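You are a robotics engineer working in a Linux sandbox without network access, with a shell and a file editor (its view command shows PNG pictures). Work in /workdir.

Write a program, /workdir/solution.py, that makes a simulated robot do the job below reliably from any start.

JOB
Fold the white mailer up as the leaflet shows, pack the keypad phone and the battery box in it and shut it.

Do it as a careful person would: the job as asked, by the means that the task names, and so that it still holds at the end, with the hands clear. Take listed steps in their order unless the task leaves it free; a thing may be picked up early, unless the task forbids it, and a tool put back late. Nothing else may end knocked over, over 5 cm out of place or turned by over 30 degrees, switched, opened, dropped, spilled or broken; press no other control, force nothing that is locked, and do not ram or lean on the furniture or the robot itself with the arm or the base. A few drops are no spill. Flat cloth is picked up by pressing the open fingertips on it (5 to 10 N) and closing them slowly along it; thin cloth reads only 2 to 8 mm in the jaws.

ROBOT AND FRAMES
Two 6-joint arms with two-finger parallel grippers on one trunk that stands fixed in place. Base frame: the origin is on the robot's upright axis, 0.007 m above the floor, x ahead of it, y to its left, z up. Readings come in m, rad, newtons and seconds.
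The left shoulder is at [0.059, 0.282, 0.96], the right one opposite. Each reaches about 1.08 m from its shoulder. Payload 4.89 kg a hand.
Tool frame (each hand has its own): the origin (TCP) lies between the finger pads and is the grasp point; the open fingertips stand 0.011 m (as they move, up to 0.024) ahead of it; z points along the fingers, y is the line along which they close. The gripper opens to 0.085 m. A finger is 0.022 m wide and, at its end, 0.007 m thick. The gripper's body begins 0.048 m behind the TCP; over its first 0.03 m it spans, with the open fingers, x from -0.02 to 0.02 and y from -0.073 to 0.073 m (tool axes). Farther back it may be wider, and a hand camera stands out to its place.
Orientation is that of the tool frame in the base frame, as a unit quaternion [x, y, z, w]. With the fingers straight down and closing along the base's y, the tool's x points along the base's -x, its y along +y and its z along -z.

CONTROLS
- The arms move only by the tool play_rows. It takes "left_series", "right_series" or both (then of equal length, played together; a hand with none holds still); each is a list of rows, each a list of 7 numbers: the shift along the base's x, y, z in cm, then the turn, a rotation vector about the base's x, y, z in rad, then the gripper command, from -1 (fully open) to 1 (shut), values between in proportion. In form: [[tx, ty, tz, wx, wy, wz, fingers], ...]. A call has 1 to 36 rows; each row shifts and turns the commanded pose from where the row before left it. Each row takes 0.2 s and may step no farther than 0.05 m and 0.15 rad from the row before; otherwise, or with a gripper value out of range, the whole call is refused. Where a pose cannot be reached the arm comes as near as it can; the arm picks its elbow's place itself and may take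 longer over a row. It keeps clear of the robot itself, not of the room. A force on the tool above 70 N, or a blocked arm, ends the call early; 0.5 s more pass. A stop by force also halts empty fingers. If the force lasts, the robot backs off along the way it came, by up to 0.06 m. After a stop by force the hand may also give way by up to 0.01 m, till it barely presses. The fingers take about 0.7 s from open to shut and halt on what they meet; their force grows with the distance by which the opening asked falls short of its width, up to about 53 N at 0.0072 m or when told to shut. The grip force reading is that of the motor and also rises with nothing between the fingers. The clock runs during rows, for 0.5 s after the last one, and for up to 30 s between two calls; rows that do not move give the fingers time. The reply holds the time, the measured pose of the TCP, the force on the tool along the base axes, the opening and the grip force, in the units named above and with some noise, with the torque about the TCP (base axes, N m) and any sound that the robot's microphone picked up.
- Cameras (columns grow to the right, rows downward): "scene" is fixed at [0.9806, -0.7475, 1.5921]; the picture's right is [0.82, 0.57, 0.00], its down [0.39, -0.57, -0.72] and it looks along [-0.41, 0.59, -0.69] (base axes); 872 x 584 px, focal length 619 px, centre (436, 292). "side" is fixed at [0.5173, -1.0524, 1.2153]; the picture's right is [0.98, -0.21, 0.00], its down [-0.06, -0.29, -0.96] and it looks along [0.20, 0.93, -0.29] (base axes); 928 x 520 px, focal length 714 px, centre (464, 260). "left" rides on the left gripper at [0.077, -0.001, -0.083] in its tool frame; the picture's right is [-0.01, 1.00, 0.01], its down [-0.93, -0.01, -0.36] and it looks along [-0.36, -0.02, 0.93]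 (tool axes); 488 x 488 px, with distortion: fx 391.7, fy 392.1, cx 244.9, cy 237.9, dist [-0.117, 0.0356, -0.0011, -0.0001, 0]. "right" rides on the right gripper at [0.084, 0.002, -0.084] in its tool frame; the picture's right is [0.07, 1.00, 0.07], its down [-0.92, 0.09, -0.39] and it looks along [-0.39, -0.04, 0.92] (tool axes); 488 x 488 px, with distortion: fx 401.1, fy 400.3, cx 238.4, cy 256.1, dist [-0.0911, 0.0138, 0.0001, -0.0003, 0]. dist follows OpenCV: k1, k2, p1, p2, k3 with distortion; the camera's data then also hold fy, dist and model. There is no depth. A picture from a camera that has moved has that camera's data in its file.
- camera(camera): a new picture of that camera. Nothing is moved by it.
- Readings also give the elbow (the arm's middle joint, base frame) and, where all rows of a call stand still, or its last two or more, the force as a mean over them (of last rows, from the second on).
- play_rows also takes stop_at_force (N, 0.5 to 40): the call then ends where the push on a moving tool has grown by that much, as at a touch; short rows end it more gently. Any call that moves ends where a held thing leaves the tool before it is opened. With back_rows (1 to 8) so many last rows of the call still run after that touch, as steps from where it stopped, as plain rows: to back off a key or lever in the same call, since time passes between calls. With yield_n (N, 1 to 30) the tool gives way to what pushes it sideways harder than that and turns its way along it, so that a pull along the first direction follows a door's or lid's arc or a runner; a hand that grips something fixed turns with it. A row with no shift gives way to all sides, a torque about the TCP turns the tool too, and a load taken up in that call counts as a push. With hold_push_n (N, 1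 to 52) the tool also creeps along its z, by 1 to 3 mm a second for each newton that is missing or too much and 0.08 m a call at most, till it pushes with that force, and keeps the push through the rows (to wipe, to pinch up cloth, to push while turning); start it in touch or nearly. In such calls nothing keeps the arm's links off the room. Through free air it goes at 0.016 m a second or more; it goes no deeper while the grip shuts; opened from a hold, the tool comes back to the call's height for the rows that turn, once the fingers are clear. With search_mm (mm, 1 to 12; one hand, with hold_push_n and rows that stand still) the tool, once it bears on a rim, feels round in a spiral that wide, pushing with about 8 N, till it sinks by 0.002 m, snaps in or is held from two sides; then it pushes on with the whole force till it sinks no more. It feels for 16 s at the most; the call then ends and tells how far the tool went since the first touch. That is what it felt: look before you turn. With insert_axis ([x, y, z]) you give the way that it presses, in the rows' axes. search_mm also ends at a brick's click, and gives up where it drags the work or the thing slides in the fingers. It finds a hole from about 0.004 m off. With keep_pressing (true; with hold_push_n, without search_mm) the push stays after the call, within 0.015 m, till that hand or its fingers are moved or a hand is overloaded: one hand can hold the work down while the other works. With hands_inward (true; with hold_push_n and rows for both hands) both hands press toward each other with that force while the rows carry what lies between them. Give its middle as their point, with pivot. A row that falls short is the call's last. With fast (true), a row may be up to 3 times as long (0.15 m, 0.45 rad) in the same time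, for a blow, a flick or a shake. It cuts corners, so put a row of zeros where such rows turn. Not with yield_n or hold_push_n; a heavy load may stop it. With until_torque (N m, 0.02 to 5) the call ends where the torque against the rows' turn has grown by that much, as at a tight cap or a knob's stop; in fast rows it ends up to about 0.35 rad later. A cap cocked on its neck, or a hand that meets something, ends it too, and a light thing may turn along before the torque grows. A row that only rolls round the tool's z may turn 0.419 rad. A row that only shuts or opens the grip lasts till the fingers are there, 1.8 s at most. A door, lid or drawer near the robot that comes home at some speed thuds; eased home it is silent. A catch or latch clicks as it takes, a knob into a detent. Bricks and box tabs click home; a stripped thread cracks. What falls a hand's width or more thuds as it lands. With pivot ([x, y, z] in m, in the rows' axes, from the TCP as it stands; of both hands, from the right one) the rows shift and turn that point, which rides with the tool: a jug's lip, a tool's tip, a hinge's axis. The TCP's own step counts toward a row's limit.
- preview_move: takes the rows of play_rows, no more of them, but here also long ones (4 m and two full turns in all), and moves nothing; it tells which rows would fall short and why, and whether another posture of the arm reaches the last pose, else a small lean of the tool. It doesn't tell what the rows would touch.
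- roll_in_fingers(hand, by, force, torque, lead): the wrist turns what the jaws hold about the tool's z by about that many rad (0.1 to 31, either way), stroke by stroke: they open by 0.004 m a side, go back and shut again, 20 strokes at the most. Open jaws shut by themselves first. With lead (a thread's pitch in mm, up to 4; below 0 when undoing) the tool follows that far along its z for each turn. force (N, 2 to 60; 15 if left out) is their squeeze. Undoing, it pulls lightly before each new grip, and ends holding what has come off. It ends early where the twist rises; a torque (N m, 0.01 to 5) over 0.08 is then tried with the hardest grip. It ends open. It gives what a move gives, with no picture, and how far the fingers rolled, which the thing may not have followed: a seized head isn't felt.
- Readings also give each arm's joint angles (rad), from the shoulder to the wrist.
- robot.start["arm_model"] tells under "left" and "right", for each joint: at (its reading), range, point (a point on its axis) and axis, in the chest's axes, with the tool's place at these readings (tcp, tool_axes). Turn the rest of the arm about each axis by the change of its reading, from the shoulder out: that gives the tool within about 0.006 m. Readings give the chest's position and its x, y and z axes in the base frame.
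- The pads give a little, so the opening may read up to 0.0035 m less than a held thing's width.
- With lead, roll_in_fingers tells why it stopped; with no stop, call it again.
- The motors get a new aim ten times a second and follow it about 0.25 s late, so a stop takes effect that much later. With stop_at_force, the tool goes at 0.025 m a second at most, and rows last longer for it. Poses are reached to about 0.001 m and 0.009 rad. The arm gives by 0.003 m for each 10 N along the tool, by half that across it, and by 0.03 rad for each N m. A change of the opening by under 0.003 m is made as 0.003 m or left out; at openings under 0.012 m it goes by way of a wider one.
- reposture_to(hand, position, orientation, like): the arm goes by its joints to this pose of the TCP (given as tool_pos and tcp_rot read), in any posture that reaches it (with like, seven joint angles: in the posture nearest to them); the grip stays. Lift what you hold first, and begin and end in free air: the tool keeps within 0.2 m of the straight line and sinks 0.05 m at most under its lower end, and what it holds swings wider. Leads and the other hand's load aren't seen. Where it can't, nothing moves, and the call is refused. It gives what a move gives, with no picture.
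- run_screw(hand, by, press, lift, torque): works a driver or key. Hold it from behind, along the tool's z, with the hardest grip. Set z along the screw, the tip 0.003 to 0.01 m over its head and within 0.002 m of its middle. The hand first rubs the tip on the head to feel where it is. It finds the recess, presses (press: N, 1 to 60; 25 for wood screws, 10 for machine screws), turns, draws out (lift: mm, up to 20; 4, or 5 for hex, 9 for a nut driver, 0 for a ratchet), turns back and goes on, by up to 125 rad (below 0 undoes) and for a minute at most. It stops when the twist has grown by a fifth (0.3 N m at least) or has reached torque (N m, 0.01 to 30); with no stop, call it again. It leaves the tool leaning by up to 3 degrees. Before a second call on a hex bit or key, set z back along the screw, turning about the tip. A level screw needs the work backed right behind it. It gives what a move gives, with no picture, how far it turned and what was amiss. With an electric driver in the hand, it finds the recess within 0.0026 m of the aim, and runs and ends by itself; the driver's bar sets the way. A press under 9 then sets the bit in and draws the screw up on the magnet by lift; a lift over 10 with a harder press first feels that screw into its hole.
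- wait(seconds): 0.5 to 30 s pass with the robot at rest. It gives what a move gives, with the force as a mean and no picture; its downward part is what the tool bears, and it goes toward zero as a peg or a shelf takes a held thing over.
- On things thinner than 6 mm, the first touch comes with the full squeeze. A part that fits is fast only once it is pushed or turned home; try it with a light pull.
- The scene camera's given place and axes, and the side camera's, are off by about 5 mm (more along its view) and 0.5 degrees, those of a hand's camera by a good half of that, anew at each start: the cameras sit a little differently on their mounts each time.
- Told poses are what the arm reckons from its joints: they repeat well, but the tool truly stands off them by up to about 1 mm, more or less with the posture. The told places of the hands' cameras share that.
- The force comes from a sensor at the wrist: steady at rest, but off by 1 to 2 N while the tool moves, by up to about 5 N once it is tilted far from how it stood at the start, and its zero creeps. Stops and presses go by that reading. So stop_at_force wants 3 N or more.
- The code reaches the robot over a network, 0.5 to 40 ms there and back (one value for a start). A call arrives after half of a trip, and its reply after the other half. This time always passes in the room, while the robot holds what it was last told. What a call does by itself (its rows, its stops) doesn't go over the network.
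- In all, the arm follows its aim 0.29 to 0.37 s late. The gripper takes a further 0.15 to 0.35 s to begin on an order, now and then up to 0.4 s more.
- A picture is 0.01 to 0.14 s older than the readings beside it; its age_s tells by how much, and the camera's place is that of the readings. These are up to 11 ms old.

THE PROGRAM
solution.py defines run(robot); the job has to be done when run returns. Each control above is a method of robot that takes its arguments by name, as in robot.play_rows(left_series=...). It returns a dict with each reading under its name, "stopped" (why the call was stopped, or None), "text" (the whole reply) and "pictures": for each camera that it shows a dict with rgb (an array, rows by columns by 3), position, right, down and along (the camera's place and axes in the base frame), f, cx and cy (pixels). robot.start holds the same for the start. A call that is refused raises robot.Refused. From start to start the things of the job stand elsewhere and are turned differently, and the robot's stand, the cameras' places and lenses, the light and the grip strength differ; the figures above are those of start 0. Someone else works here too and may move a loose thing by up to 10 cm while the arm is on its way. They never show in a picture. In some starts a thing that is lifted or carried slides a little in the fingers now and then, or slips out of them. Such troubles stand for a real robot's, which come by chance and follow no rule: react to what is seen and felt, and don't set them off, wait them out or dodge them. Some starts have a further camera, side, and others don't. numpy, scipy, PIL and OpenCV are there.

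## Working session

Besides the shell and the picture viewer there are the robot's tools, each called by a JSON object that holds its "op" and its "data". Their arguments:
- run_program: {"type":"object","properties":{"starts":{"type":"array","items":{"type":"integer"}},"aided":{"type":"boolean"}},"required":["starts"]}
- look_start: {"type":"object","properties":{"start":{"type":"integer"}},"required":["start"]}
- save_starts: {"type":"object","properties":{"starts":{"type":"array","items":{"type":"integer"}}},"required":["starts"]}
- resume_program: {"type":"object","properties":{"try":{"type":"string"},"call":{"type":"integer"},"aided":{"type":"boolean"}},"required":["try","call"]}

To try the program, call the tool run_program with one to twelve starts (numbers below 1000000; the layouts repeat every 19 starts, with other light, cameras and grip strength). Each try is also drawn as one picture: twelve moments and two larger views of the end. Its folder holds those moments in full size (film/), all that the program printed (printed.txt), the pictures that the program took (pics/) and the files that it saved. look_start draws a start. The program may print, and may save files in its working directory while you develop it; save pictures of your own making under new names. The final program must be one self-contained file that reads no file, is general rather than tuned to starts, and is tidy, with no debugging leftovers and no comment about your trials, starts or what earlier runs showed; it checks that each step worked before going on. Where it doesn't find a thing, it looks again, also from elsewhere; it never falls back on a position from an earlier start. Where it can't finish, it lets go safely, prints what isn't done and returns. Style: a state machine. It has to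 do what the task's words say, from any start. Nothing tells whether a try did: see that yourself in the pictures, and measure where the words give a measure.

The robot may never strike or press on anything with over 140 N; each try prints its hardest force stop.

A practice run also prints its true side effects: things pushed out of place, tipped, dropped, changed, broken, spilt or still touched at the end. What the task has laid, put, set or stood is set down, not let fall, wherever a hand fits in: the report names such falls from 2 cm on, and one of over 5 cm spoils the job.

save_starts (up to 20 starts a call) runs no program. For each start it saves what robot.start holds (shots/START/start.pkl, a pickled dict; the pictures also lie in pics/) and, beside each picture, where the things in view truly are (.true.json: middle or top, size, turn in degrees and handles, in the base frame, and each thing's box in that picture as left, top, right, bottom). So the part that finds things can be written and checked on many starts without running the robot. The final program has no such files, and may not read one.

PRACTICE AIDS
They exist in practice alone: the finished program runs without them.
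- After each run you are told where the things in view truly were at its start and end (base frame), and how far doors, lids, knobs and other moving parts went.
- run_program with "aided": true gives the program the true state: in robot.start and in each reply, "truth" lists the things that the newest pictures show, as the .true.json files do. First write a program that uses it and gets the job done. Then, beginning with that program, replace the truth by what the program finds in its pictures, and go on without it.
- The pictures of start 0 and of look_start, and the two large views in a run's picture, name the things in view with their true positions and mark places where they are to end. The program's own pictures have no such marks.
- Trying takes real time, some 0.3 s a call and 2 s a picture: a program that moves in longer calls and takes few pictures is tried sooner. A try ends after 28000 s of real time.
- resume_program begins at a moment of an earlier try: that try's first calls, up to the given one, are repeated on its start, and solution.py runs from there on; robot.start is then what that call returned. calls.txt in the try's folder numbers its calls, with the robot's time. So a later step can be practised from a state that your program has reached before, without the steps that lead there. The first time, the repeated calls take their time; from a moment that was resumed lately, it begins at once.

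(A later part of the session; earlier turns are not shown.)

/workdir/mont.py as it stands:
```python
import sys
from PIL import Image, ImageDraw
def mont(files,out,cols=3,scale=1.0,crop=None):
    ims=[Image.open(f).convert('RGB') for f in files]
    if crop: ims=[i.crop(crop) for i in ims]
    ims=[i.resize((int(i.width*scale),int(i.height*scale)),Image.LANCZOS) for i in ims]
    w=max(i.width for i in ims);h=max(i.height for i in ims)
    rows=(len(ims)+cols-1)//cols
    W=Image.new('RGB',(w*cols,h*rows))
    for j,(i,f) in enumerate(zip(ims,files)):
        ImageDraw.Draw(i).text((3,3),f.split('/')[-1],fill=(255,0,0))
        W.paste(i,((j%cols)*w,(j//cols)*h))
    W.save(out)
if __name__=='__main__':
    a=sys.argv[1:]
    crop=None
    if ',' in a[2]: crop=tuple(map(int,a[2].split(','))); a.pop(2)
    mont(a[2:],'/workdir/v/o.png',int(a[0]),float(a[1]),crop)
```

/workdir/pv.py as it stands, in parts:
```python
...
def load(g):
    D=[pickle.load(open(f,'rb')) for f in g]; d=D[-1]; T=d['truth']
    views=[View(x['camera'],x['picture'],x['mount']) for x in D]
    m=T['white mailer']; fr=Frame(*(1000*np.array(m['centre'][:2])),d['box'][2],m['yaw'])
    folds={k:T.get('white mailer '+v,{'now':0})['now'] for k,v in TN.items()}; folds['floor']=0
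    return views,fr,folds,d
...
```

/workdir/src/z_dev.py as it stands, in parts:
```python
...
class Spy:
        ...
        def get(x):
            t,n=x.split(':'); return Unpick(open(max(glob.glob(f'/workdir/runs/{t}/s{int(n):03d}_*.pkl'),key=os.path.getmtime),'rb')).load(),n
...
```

```bash
cd /workdir && ./sm 4
```

```text
#### 052_start1

survey 0 > plan [ 697.4 -189.6 747.7] -1 () ['d4', 'c21'] [637. -90.] -83 
drag_blank 17 | 0.97 [-0.5 0.7] 0.3 > plan [ 697.5 -131.3 747.7] -2 () ['c21'] [638. -91.] -84 
slide_blank 31 | 0.89 [-0.1 0.8] 0.2 | 0.96 [-1. -0.1] 0.3 > plan [636.9 -90. 747.7] -85 () [] [637. -90.] -85 
measure 48 
lift_front 67 | 0.97 [ 0.7 -0.5] 0.3 | 0.97 [ 0.7 -0. ] 0.3 F=33/33 
raise_back 86 | 0.91 [-0.1 -0.4] -0.5 F=32/33 B=28/28 
fold_front 100 | 0.71 [ 0.7 -0.6] -0.3 F=83/84 
fold_back 108 | 0.65 [0.1 0.2] -0.5 F=83/84 B=85/84 
fold_ears 125 | 0.64 [ 0.9 -0.6] -0.5 F=79/79 B=78/78 lfe=97/94 lbe=92/94 
fold_ears 144 | 0.67 [ 1.2 -0.5] -0.5 F=79/80 B=79/78 rfe=94/96 rbe=91/92 
roll_side 163 | 0.67 [ 0.9 -0. ] -0.6 L=-19/-19 ro=90/90 
roll_side 192 | 0.66 [-0. -0.2] -0.2 L=-16/-19 lo=87/90 
pack 215 | 0.64 [-0.4 -0.3] -0.2 | 0.64 [0.2 0.5] 0.1 L=-16/-19 phone 
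pack 240 | 0.55 [0.9 0.7] 0.1 phone | 0.65 [-0.1 0.1] -0.1 L=-16/-19 battery box phone 
fold_wing 264 | 0.61 [0.7 0.4] -0.0 L=-13/-16 lw=93/94 battery box phone 
fold_wing 278 | 0.60 [-0.1 0.3] -0.1 L=-10/-14 rw=93/94 battery box phone 
fold_flap 292 | 0.63 [-0.3 -0. ] -0.2 L=-13/-18 T=53/54 battery box phone 
tuck_flap 308 | 0.73 [-0.2 0.1] -0.2 L=89/88 T=104/91!! battery box phone 
press_lid 329 | 0.68 [-0.2 0.1] -0.2 L=90/92 battery box phone 
finish 337 The mailer is folded, packed and shut. real 1067 18:26:31 
#### 052_start16

survey 0 > plan [650.4 279.5 747.8] -80 () ['c9'] [630. 219.] -110 
slide_blank 17 | 0.95 [-2.1 2.7] 0.2 | 0.96 [-2.4 2.5] 0.3 > plan [633.2 222.4 747.8] -110 () ['d2'] [633. 202.] -110 
drag_blank 32 | 0.96 [-2.6 2. ] 0.3 > plan [633.7 204.8 747.8] -110 () [] [634. 205.] -110 
measure 46 
lift_front 65 | 0.97 [-0.1 0.1] 0.3 | 0.97 [-0.2 0.2] 0.4 F=32/33 
raise_back 84 | 0.83 [ 0.8 -0. ] 0.4 F=32/33 B=27/27 
fold_front 98 fold_front: a hand did not get through: stopped in row 13 (right hand): the force on the tool passed its limit at 70 N (the readings are from after the stop); the commanded pose is now the measured on 
recover 100 | 0.37 [ 3.3 -7.6] 5.4 F=32/70!! floor=0 F=70/70 B=27/27 recover: the mailer is not to be seen 
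recover 108 | 0.39 [ 3.3 -7.6] 5.4 F=70/70 floor=0 F=70/70 B=27/27 recover: the mailer is not to be seen 
recover 113 | 0.39 [ 3.3 -7.6] 5.4 F=70/70 floor=0 F=70/70 B=27/27 recover: the mailer is not to be seen 
recover 118 | 0.35 [ 3.3 -7.6] 5.4 F=70/70 floor=0 F=70/70 B=27/27 recover: the mailer is not to be seen 
give_up 123 Not done: fold front, fold back, fold ears, fold ears, roll side, roll side, pack, pack, fold wing, fold wing, fold flap, tuck flap, press lid real 290 18:13:34 
#### 052_start3

survey 0 > plan [ 553.1 -413.6 742.5] 114 ('battery box',) ['c25', 'c19', 'd7'] [513. -74.] -74 
make_room 17 > plan [ 553.1 -413.6 742.5] 114 () ['c25', 'c19', 'd6'] [513. -94.] -74 
slide_blank 34 | 0.80 [ 2.2 -1. ] -0.5 | 0.83 [-0.1 -3.4] -0.2 > plan [ 513. -150.6 742.5] -179 () ['c19', 'd6'] [513. -91.] -74 
slide_blank 51 | 0.87 [ 0.2 -3.5] -0.2 | 0.84 [-2.1 0.8] 0.2 > plan [ 452.3 -127.8 742.5] -75 () ['d6'] [512. -88.] -75 
drag_blank 68 | 0.90 [-2.4 -0.5] 0.3 > plan [510.9 -89.8 742.5] -75 () [] [511. -90.] -75 
measure 82 
lift_front 101 | 0.92 [-0.6 0.2] 0.4 | 0.90 [-0.8 0.9] 0.4 F=32/32 
raise_back 120 | 0.87 [-0.9 0.6] 0.3 F=31/33 B=26/27 
fold_front 134 | 0.69 [-0.9 0.8] -0.1 F=84/85 
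fold_back 142 | 0.67 [-0.7 0.7] -0.0 F=84/85 B=84/83 
fold_ears 159 | 0.64 [-0.7 0.1] -0.0 F=80/81 B=79/78 rfe=-1/94!! rbe=93/93 
fold_ears 178 | 0.67 [-0.8 0.5] -0.0 F=80/80 B=78/77 lfe=-0/93!! lbe=93/93 
roll_side 197 | 0.65 [-0.9 0.5] -0.2 L=-20/-20 lo=89/90 
roll_side 226 | 0.60 [-1.3 1.3] 0.5 L=-16/-19 ro=90/90 
pack 250 | 0.53 [-1. 1.] 0.3 | 0.62 [-0.5 0.9] 0.0 L=-16/-19 phone 
pack 275 | 0.47 [-0.2 0.8] -0.0 phone | 0.60 [-0.3 1.4] 0.2 L=-16/-19 phone battery box 
fold_wing 299 fold_wing: a hand did not get through: stopped in row 4 (right hand): the force on the tool passed its limit at 120 N (the readings are from after the stop); the commanded pose is now the measured one 
recover 302 | 0.63 [-1.1 1.4] 0.3 rw=2/0 L=-12/-16 phone battery box 
fold_wing 309 fold_wing: a hand did not get through: stopped in row 6 (right hand): the force on the tool passed its limit at 104 N (the readings are from after the stop); the commanded pose is now the measured one 
recover 312 | 0.64 [-0.8 1.5] 0.1 rw=3/0 L=-10/-15 phone battery box 
fold_wing 320 | 0.58 [-1.4 1.2] 0.4 L=-9/-15 rw=94/95 phone battery box 
fold_wing 334 | 0.53 [-0.7 0.9] -0.5 L=-9/-15 lw=94/93 phone battery box 
fold_flap 348 | 0.47 [-0.6 1.1] 0.5 L=88/-18!! T=84/54!! phone battery box 
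tuck_flap 364 | 0.59 [-1. 0.5] -0.5 L=89/87 T=85/92 phone battery box 
press_lid 383 | 0.55 [-0.6 0.5] -0.5 L=88/92 phone battery box 
finish 391 The mailer is folded, packed and shut. real 1186 18:28:28 
#### 052_start4

survey 0 > plan [638.5 158.1 734.9] -18 () ['c6', 'c8'] [639. 158.] -108 
slide_blank 17 | 0.81 [ 1.8 -0.1] 0.3 | 0.96 [ 1.1 -0.1] -0.5 > plan [639.6 157. 734.9] -55 () ['c7'] [640. 157.] -100 
slide_blank 32 | 0.88 [ 1.1 -0.1] -0.4 | 0.94 [0.4 1.6] -0.3 > plan [640.5 156.3 734.9] -100 () [] [641. 156.] -100 
measure 47 
lift_front 66 | 0.97 [-0.5 0.6] -0.2 | 0.97 [-0.5 -0.3] -0.2 F=32/32 
raise_back 85 | 0.89 [-0.5 0.4] -0.1 F=33/33 B=27/27 
fold_front 99 | 0.73 [-0.1 0.6] -0.1 F=83/83 
fold_back 107 | 0.48 [-0.2 0.4] -0.1 F=83/83 B=85/84 
fold_ears 124 | 0.54 [-0.3 -0.1] -0.1 F=79/79 B=79/78 lfe=95/94 lbe=93/93 
fold_ears 143 | 0.62 [-0.3 -0. ] -0.2 F=79/79 B=78/77 rfe=93/94 rbe=94/93 
roll_side 162 | 0.59 [-0.3 0.1] 0.3 L=-19/-20 ro=88/90 
roll_side 191 | 0.63 [-1.8 1. ] 0.2 L=-17/-19 lo=91/90 
pack 214 
pack 229 pack: a hand did not get through: out of reach 
recover 230 recover: a hand did not get through: stopped in row 5 (right hand): the force on the tool passed its limit at 104 N (the readings are from after the stop) (hand on the other arm); the commanded pose i 
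recover 234 | 0.66 [-1.1 0.6] -0.7 L=-16/-19 
pack 244 | 0.59 [-0.8 0.5] -0.6 | 0.65 [-1.4 0.9] -0.4 L=-17/-19 phone 
pack 268 | 0.63 [-1.6 0.9] -0.4 phone | 0.65 [-1.5 0.9] -0.4 L=-16/-19 phone battery box 
fold_wing 292 | 0.67 [-1.4 0.9] -0.6 L=-12/-15 lw=95/93 phone battery box 
fold_wing 306 | 0.70 [-1.7 0.6] 0.4 L=-11/-14 rw=91/94 phone battery box 
fold_flap 320 | 0.76 [-0.8 0.2] 0.4 L=-13/-18 T=52/54 phone battery box 
tuck_flap 336 | 0.76 [-1. 0.5] 0.4 L=87/86 T=106/93!! phone battery box 
press_lid 357 | 0.76 [-0.9 0.3] 0.4 L=90/92 phone battery box 
finish 365 The mailer is folded, packed and shut. real 1075 18:26:39 
```

```bash
cd /workdir; ./ln 052_start16 92 103 300; echo; ./ln 052_start3 293 313 200; ./ln 052_start3 321 324 200;  echo; ./ln 052_start4 215 236 330
```

```text
#92 t172 step_aside L(-180,-70,200) e(0,0,0) F(1,0,0)
#93 t176 bear_down R(40,18,40) e(0,0,0) F(1,0,-1)
#94 t179 bear_down R(39,18,3) e(-1,0,13) F(6,-4,24) box(-1,-1,1 -0/0) B=27 lo=1 ro=1
#95 t180 bear_down R(39,18,3) e(-2,2,13) F(0,-1,23)
> obs sup 0.83 1.7s err [ 0.8 -0. ] 0.4 F=32/33 B=27/27
== check 98
== fold_front 98
#99 t184 fold_front L(-44,-140,8) e(1,-1,0) F(0,0,2) rF(0,0,23) box(-1,0,1 -0/0)
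#100 t187 fold_front L(-44,-27,36) e(0,0,0) F(0,-1,4) box(-1,2,1 -0/0) F=137 lfe=-6 rfe=-6 stopped in row 13 (right hand): the force on the tool passed its limit at 70 N (the readings are from after the stop); the commanded pose is now the measured on
fold_front: a hand did not get through: stopped in row 13 (right hand): the force on the tool passed its limit at 70 N (the readings are from after the stop); the commanded pose is now the measured one
== recover 100
#101 t189 withdraw L(-54,-39,102) e(0,0,-2) F(0,0,0) box(-3,8,1 -5/0) F=70 lfe=-1 rfe=-1 ro=0
#102 t191 let_go R(39,20,15) e(0,0,-1) F(0,0,-2)
#103 t193 withdraw R(66,19,79) e(0,0,-2) F(0,0,-2)

#293 t604 set_down R(-1,-2,23) e(-1,1,0) F(0,-2,1) w64 box(0,3,1 0/0)
#294 t605 set_down R(-1,-2,93) e(-1,1,0) F(0,0,0) w64
#295 t609 step_aside R(199,-39,271) e(-1,1,1) F(-3,-2,0)
> obs sup 0.60 5.4s err [-0.3  1.4] 0.2 L=-16/-19 phone battery box
== check 299
== fold_wing 299
#300 t618 grip_flap L(-37,102,232) e(1,0,0) F(1,1,0) w36 box(0,-1,1 -0/0)
#301 t621 grip_flap L(-38,80,152) e(0,0,0) F(0,1,0) w3 B=90 L=-16 T=0
#302 t622 fold_wing R(196,4,241) e(0,0,0) F(-6,-2,12) box(2,-1,1 -0/0) stopped in row 4 (right hand): the force on the tool passed its limit at 120 N (the readings are from after the stop); the comman
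fold_wing: a hand did not get through: stopped in row 4 (right hand): the force on the tool passed its limit at 120 N (the readings are from after the stop); the commanded pose is now the measured one
== recover 302
#303 t624 withdraw L(-38,79,152) e(0,0,0) F(1,1,0) w17 rF(-4,-3,7)
#304 t626 withdraw L(-48,98,218) e(0,0,0) F(1,1,0) w17 rF(-4,-3,7)
#305 t629 step_aside L(-200,-39,270) e(0,1,0) F(2,2,1) R(200,-41,269) e(0,-1,-1) F(-3,-2,0)
> obs sup 0.63 6.5s err [-1.1  1.4] 0.3 rw=2/0 L=-12/-16 phone battery box
== fold_wing 309
#310 t639 grip_flap L(-38,91,235) e(0,0,0) F(1,1,1) w36 box(1,-1,1 -0/0)
#311 t643 grip_flap L(-38,74,153) e(0,1,0) F(1,1,1) w3 box(0,-1,1 -0/0) L=-13 T=1
#312 t644 fold_wing R(197,73,181) e(0,0,0) F(-4,-3,11) box(-1,0,1 -0/0) stopped in row 6 (right hand): the force on the tool passed its limit at 104 N (the readings are from after the stop); the comma
fold_wing: a hand did not get through: stopped in row 6 (right hand): the force on the tool passed its limit at 104 N (the readings are from after the stop); the commanded pose is now the measured one
== recover 312
#313 t646 withdraw R(231,71,238) e(-1,-4,-4) F(-2,-2,-1) box(0,0,1 -0/0) B=91 T=1
#321 t663 grip_flap L(-39,85,235) e(-1,0,0) F(0,0,1) w36 box(1,-1,1 -0/0)
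#322 t666 grip_flap L(-39,70,154) e(-1,0,0) F(1,0,1) w3 L=-12 T=1
#323 t668 fold_wing R(114,98,114) e(0,0,0) F(-2,-2,-2) box(1,0,1 -0/0) T=1
#324 t671 fold_wing R(49,42,122) e(0,1,1) F(0,-3,0) box(2,1,1 -0/0) rw=165

#215 t468 look_at R(109,265,221) e(-1,1,-1) F(-1,-1,0) w85 box(2,-1,1 -0/0)
  items phone [981.  38.] 121x52 err [-0. -0.] -0
#217 t471 rest L(-201,-336,323) e(0,0,-1) F(0,1,0)
#218 t474 pick R(55,356,90) e(-1,0,0) F(-1,0,0) w85
  items
#220 t475 pick R(55,355,32) e(0,0,0) F(-2,0,0) w74
#221 t477 pick R(55,356,7) e(-1,0,0) F(-2,-1,0) w74
#222 t479 grip_gently R(56,356,7) e(0,0,0) F(-2,0,-1) w55
#223 t480 grip_gently R(56,356,6) e(0,0,0) F(-2,-1,0) w52
#224 t482 grip_gently R(55,356,6) e(0,0,0) F(-2,0,-1) w51
#225 t483 pick R(55,356,31) e(0,0,0) F(-2,0,-2) w51
#226 t484 shift_item R(-45,246,30) e(0,1,0) F(-1,1,-1) w51 box(-12,-7,1 3/0) B=90
#227 t487 set_down R(-45,245,6) e(0,0,0) F(-2,0,1) w51 box(-19,-12,3 7/2) L=-20 T=1 rw=-2 touch
#228 t488 set_down R(-45,245,8) e(0,0,0) F(-2,0,0) w58 box(-19,-12,3 7/3)
#229 t489 set_down R(-45,245,77) e(0,0,0) F(-2,0,-1) w58 box(-19,-12,1 7/0) rw=-2
== pack 229
#230 t493 look_at L(-56,170,252) e(0,0,0) F(-1,0,1) w85 left hand out of reach, approached as far as the arm can: row 14 (row 14: the arm would meet the other arm; short by 0.042 m and 0.017 rad)
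pack: a hand did not get through: out of reach
== recover 230
#231 t494 withdraw L(-56,170,252) e(0,0,0) F(-2,0,0) w85
#232 t496 withdraw R(-45,245,77) e(0,0,0) F(0,0,-1) w72
#233 t498 withdraw R(-18,218,136) e(0,0,0) F(-1,1,-1) w72
#234 t499 step_aside L(-80,130,271) e(0,0,0) F(0,0,1) w28 R(-33,204,200) e(0,0,0) F(-3,-1,-1) w63 stopped in row 5 (right hand): the force on the tool passed its limit at 104 N (the readings are from after the stop) (hand on the other arm); the commanded pos
recover: a hand did not get through: stopped in row 5 (right hand): the force on the tool passed its limit at 104 N (the readings are from after the stop) (hand on the other arm); the commanded pose is now the measured one
== recover 234
#235 t500 withdraw L(-78,131,273) e(1,1,2) F(-3,0,0) w42
#236 t506 set_down R(-38,199,103) e(-5,-5,0) F(-2,-1,0) box(-21,-13,1 8/0) L=-19 touch
```

```bash
cd /workdir && cat > st.py <<'E'
from lib import *
import lib,glob,pickle,os,sys
np.set_printoptions(suppress=True,precision=2,linewidth=200)
class U(pickle.Unpickler):
    def persistent_load(s,n): return getattr(lib,n)
def state(run,n): return U(open(max(glob.glob(f'runs/{run}/s{n:03d}_*.pkl'),key=os.path.getmtime),'rb')).load()
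E
python3 - <<'E'
from st import *
for n in (299,302,309,312):
    r=state('052_start3',n)['rig'].reading; print(n,r['right_joint angles'],r['right_elbow'],r['right_tool_pos'],r['right_wrist_force'],r['right_torque'],r['left_wrist_force'])
r=state('052_start16',100)['rig'].reading; print(r['text'])
E
ls runs/052_start3/pics | tail -45 | head -12; python3 mont.py 2 1 runs/052_start3/pics/$(ls runs/052_start3/pics | grep 'scene.png' | tail -7 | head -1)
```

```text
299 [-0.316, -0.019, 0.0, 1.918, 1.681, 1.033, -0.654] [0.054, -0.411, 1.3848] [0.5352, -0.3042, 1.0344] [-2.6, 2.1, 0.1] [-0.29, -0.29, -0.15] [1.6, -1.9, 1.5]
302 [-0.225, 0.162, 0.0, 1.78, 1.703, 1.086, -0.536] [0.1289, -0.4281, 1.379] [0.5832, -0.2863, 1.0053] [-4.0, 5.3, 12.0] [-0.73, -0.45, -0.11] [1.4, -0.3, 1.2]
309 [-0.318, 0.002, 0.0, 1.901, 1.665, 1.023, -0.67] [0.063, -0.4141, 1.3849] [0.5401, -0.3042, 1.0324] [-2.8, 2.1, 0.0] [-0.28, -0.3, -0.19] [2.1, -1.1, 1.3]
312 [-0.155, 0.408, 0.0, 1.609, 1.751, 1.112, -0.44] [0.228, -0.4389, 1.3501] [0.6522, -0.2679, 0.9455] [-4.0, 3.0, 11.1] [-0.77, -1.12, -0.11] [1.0, -0.3, 0.1]
t: 187.2
left_tool_pos: [0.6173, 0.2583, 0.8086]
left_tcp_rot: [0.168, 0.98, -0.083, 0.07]
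left_wrist_force: [-0.7, 0.2, 3.8]
left_torque: [0.06, 0.06, 0.02]
left_width: 0.0
left_grasp_force: 33.3
left_joint angles: [-0.033, 0.45, 0.0, 2.025, 2.581, 1.381, -0.363]
left_elbow: [0.245, 0.419, 1.3431]
right_tool_pos: [0.6322, 0.1505, 0.7761]
right_tcp_rot: [0.167, 0.966, 0.195, 0.036]
right_wrist_force: [0.3, -1.0, 2.1]
right_torque: [0.06, 0.0, 0.0]
right_width: 0.0
right_grasp_force: 36.4
right_joint angles: [0.543, 0.876, 0.0, 1.435, 2.632, 1.326, 0.925]
right_elbow: [0.336, -0.2449, 1.2319]
left joints allow a turn about the tool's z of: [2.618, -3.316]
chest position: [0.0002, 0.0, 0.96]
chest axes: [[1.0, -0.0001, 0.0001], [0.0001, 1.0, 0.0], [-0.0001, 0.0, 1.0]]
stops so far: 1, the hardest at 70 N
stopped in row 13 (right hand): the force on the tool passed its limit at 70 N (the readings are from after the stop); the commanded pose is now the measured one
354_left.png
355_right.json
355_right.png
356_scene.json
356_scene.png
357_side.json
357_side.png
368_left.json
368_left.png
369_right.json
369_right.png
370_scene.json
```

View /workdir/v/o.png

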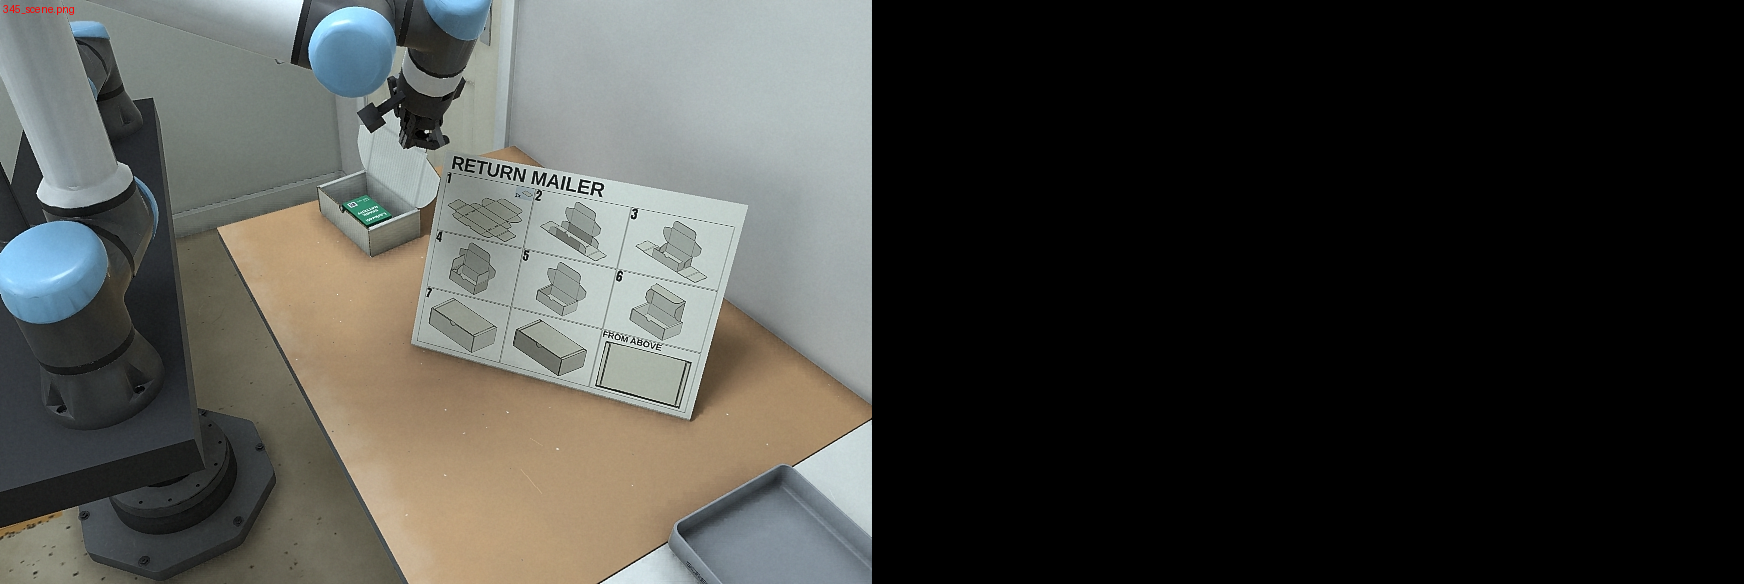

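```bash
cd /workdir && python3 - <<'E'
from st import *
for run in ('052_start3','052_start4','052_start1','052_start16','051_start3'):
    last=None; print(run)
    for f in sorted(glob.glob(f'runs/{run}/v*.pk')):
        T=pickle.load(open(f,'rb'))['truth']; t=T.get('leaflet')
        if t and (t['centre'],t['yaw'])!=last: last=(t['centre'],t['yaw']); print('  ',f[-14:],{k:v for k,v in t.items() if k not in('name','box')})
print([k for k in T if 'mailer' not in k])
E
cat src/d_table.py | sed -n 1,75p
```

```text
052_start3
   3/v036_left.pk {'centre': [0.86, -0.317, 0.876], 'size': [0.42, 0.193, 0.265], 'yaw': -83.0, 'tilt': 0, 'foot_top_z': [0.744, 1.009]}
   3/v296_left.pk {'centre': [0.697, -0.503, 0.876], 'size': [0.42, 0.193, 0.265], 'yaw': -42.0, 'tilt': 0, 'foot_top_z': [0.744, 1.009]}
   3/v306_left.pk {'centre': [0.71, -0.505, 0.876], 'size': [0.42, 0.193, 0.265], 'yaw': -42.0, 'tilt': 0, 'foot_top_z': [0.744, 1.009]}
   /v381_right.pk {'centre': [0.837, -0.446, 0.876], 'size': [0.42, 0.193, 0.265], 'yaw': -63.0, 'tilt': 0, 'foot_top_z': [0.744, 1.009]}
052_start4
   /v001_scene.pk {'centre': [0.915, 0.456, 0.868], 'size': [0.42, 0.193, 0.265], 'yaw': -33.0, 'tilt': 0, 'foot_top_z': [0.736, 1.001]}
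   /v356_scene.pk {'centre': [0.943, 0.506, 0.868], 'size': [0.42, 0.193, 0.265], 'yaw': -31.0, 'tilt': 0, 'foot_top_z': [0.736, 1.001]}
052_start1
   1/v334_left.pk {'centre': [0.99, 0.063, 0.882], 'size': [0.42, 0.193, 0.265], 'yaw': -54.0, 'tilt': 0, 'foot_top_z': [0.75, 1.015]}
052_start16
   6/v005_left.pk {'centre': [0.869, 0.527, 0.883], 'size': [0.42, 0.193, 0.265], 'yaw': -33.0, 'tilt': 0, 'foot_top_z': [0.75, 1.015]}
051_start3
   3/v036_left.pk {'centre': [0.86, -0.317, 0.876], 'size': [0.42, 0.193, 0.265], 'yaw': -83.0, 'tilt': 0, 'foot_top_z': [0.744, 1.009]}
   /v150_right.pk {'centre': [0.863, -0.369, 0.876], 'size': [0.42, 0.193, 0.265], 'yaw': -81.0, 'tilt': 0, 'foot_top_z': [0.744, 1.009]}
['keypad phone', 'battery box', 'light switch rocker', 'leaflet', 'door lever']


# ---------------------------------------------------------------- the table and what lies on it

def tint(colours):
    """Hue-like coordinates that change little with the light."""
    logs = np.log(colours + 8)
    return np.stack([logs[..., 0] - logs[..., 1], logs[..., 1] - logs[..., 2]], -1)


def table_mask(view, chart, blank):
    """The cells that have the colour which surrounds the flat blank."""
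    ring = np.c_[OUTLINE + 14 * OUTLINE_NORMALS, np.zeros(len(OUTLINE))]
    pixels = view.project(blank.to_base(ring))
    top = np.median(view.colours(pixels[None, view.shows(pixels)])[0], 0)
    colours, seen = chart.draw(view)
    like = np.linalg.norm(tint(colours) - tint(top), axis=-1) < 0.45 * np.linalg.norm(tint(top))
    return like & seen & (colours[..., 0] > 0.35 * top[0])


class Table:
    """The top round the flat blank. Its near edge and its ends are frames with y pointing over the top."""

    def __init__(self, views, blank):
        self.chart = chart = Chart(*WORK_AREA, blank.origin[2], 3)
        local = blank.to_local(chart.points).reshape(-1, 2)
        card = np.any([panel.covers(local) for panel in PANELS.values()], 0).reshape(chart.points.shape[:2])
        card = ndimage.binary_dilation(card, iterations=4)
        layers = []
        for view in views:
            colours, seen = chart.draw(view)
            logs = cv2.GaussianBlur(np.log(colours + 8), (0, 0), 0.8)
            layers.append((logs, seen & ~card, table_mask(view, chart, blank)))
        middle = blank.to_base((0, WALL_Y, 0))
        edge = self.best_border(layers, middle, np.arange(-80, 80, 0.5), np.arange(20, 400, 3.0), 450)[1]
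        ends = [self.best_border(layers, edge.to_base((0, 200, 0)), edge.yaw + turn + np.arange(-1, 1.1, 0.5),
                                 np.arange(100, 750, 3.0), 200) for turn in (0, 180)]
        self.edges = [edge] + [end for clarity, end in ends if clarity > 0.25]
        bare = ndimage.binary_closing(np.any([top for _, _, top in layers], 0) | card, iterations=3)
        depth = self.depth(chart.points)
        self.room = chart.cell * ndimage.distance_transform_edt(
            ndimage.binary_fill_holes((bare | (depth < 15)) & (depth > -280)))

    def best_border(self, layers, point, normals, depths, half_length):
        """The straight line, at one of the depths short of the point, along which the top most clearly ends."""
        best = -1.0, None
        for normal in normals:
            feet = point[:2] - depths[:, None] * unit(normal)
            line = feet[:, None] + np.arange(-half_length, half_length, 6)[:, None] * unit(normal - 90)
            near, far, farther = (self.chart.cells(line + by * unit(normal)) for by in (-4, 4, 10))
            total, count = 0, 0
            for logs, seen, top in layers:
                step = np.linalg.norm(logs[far] - logs[near], axis=-1)
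                total = total + step / (step + 0.4) * (seen[near] & seen[far] & top[farther])
                count = count + seen[near]
            score = total.sum(1) / (count.sum(1) + half_length / 6)
            if score.max() > best[0]:
                best = score.max(), Frame(*feet[score.argmax()], point[2], normal - 90)
        return best

    def depth(self, points):
        """How far points lie within the edges."""
        return np.min([edge.to_local(points)[..., 1] for edge in self.edges], 0)

    def room_at(self, points):
        """How far points are from what stands at the back of the top."""
        return self.room[self.chart.cells(points)]


class Item:
    """A thing to pack: its frame stands on the table under its middle, with x along its length."""

    HEIGHT = 17.0

    def __init__(self, frame, length, width):
```

```bash
cd /workdir
python3 mont.py 6 0.33 $(ls runs/052_start3/pics/*scene.png | sed -n '2,$p' | head -30)
```

```text
(no output)
```

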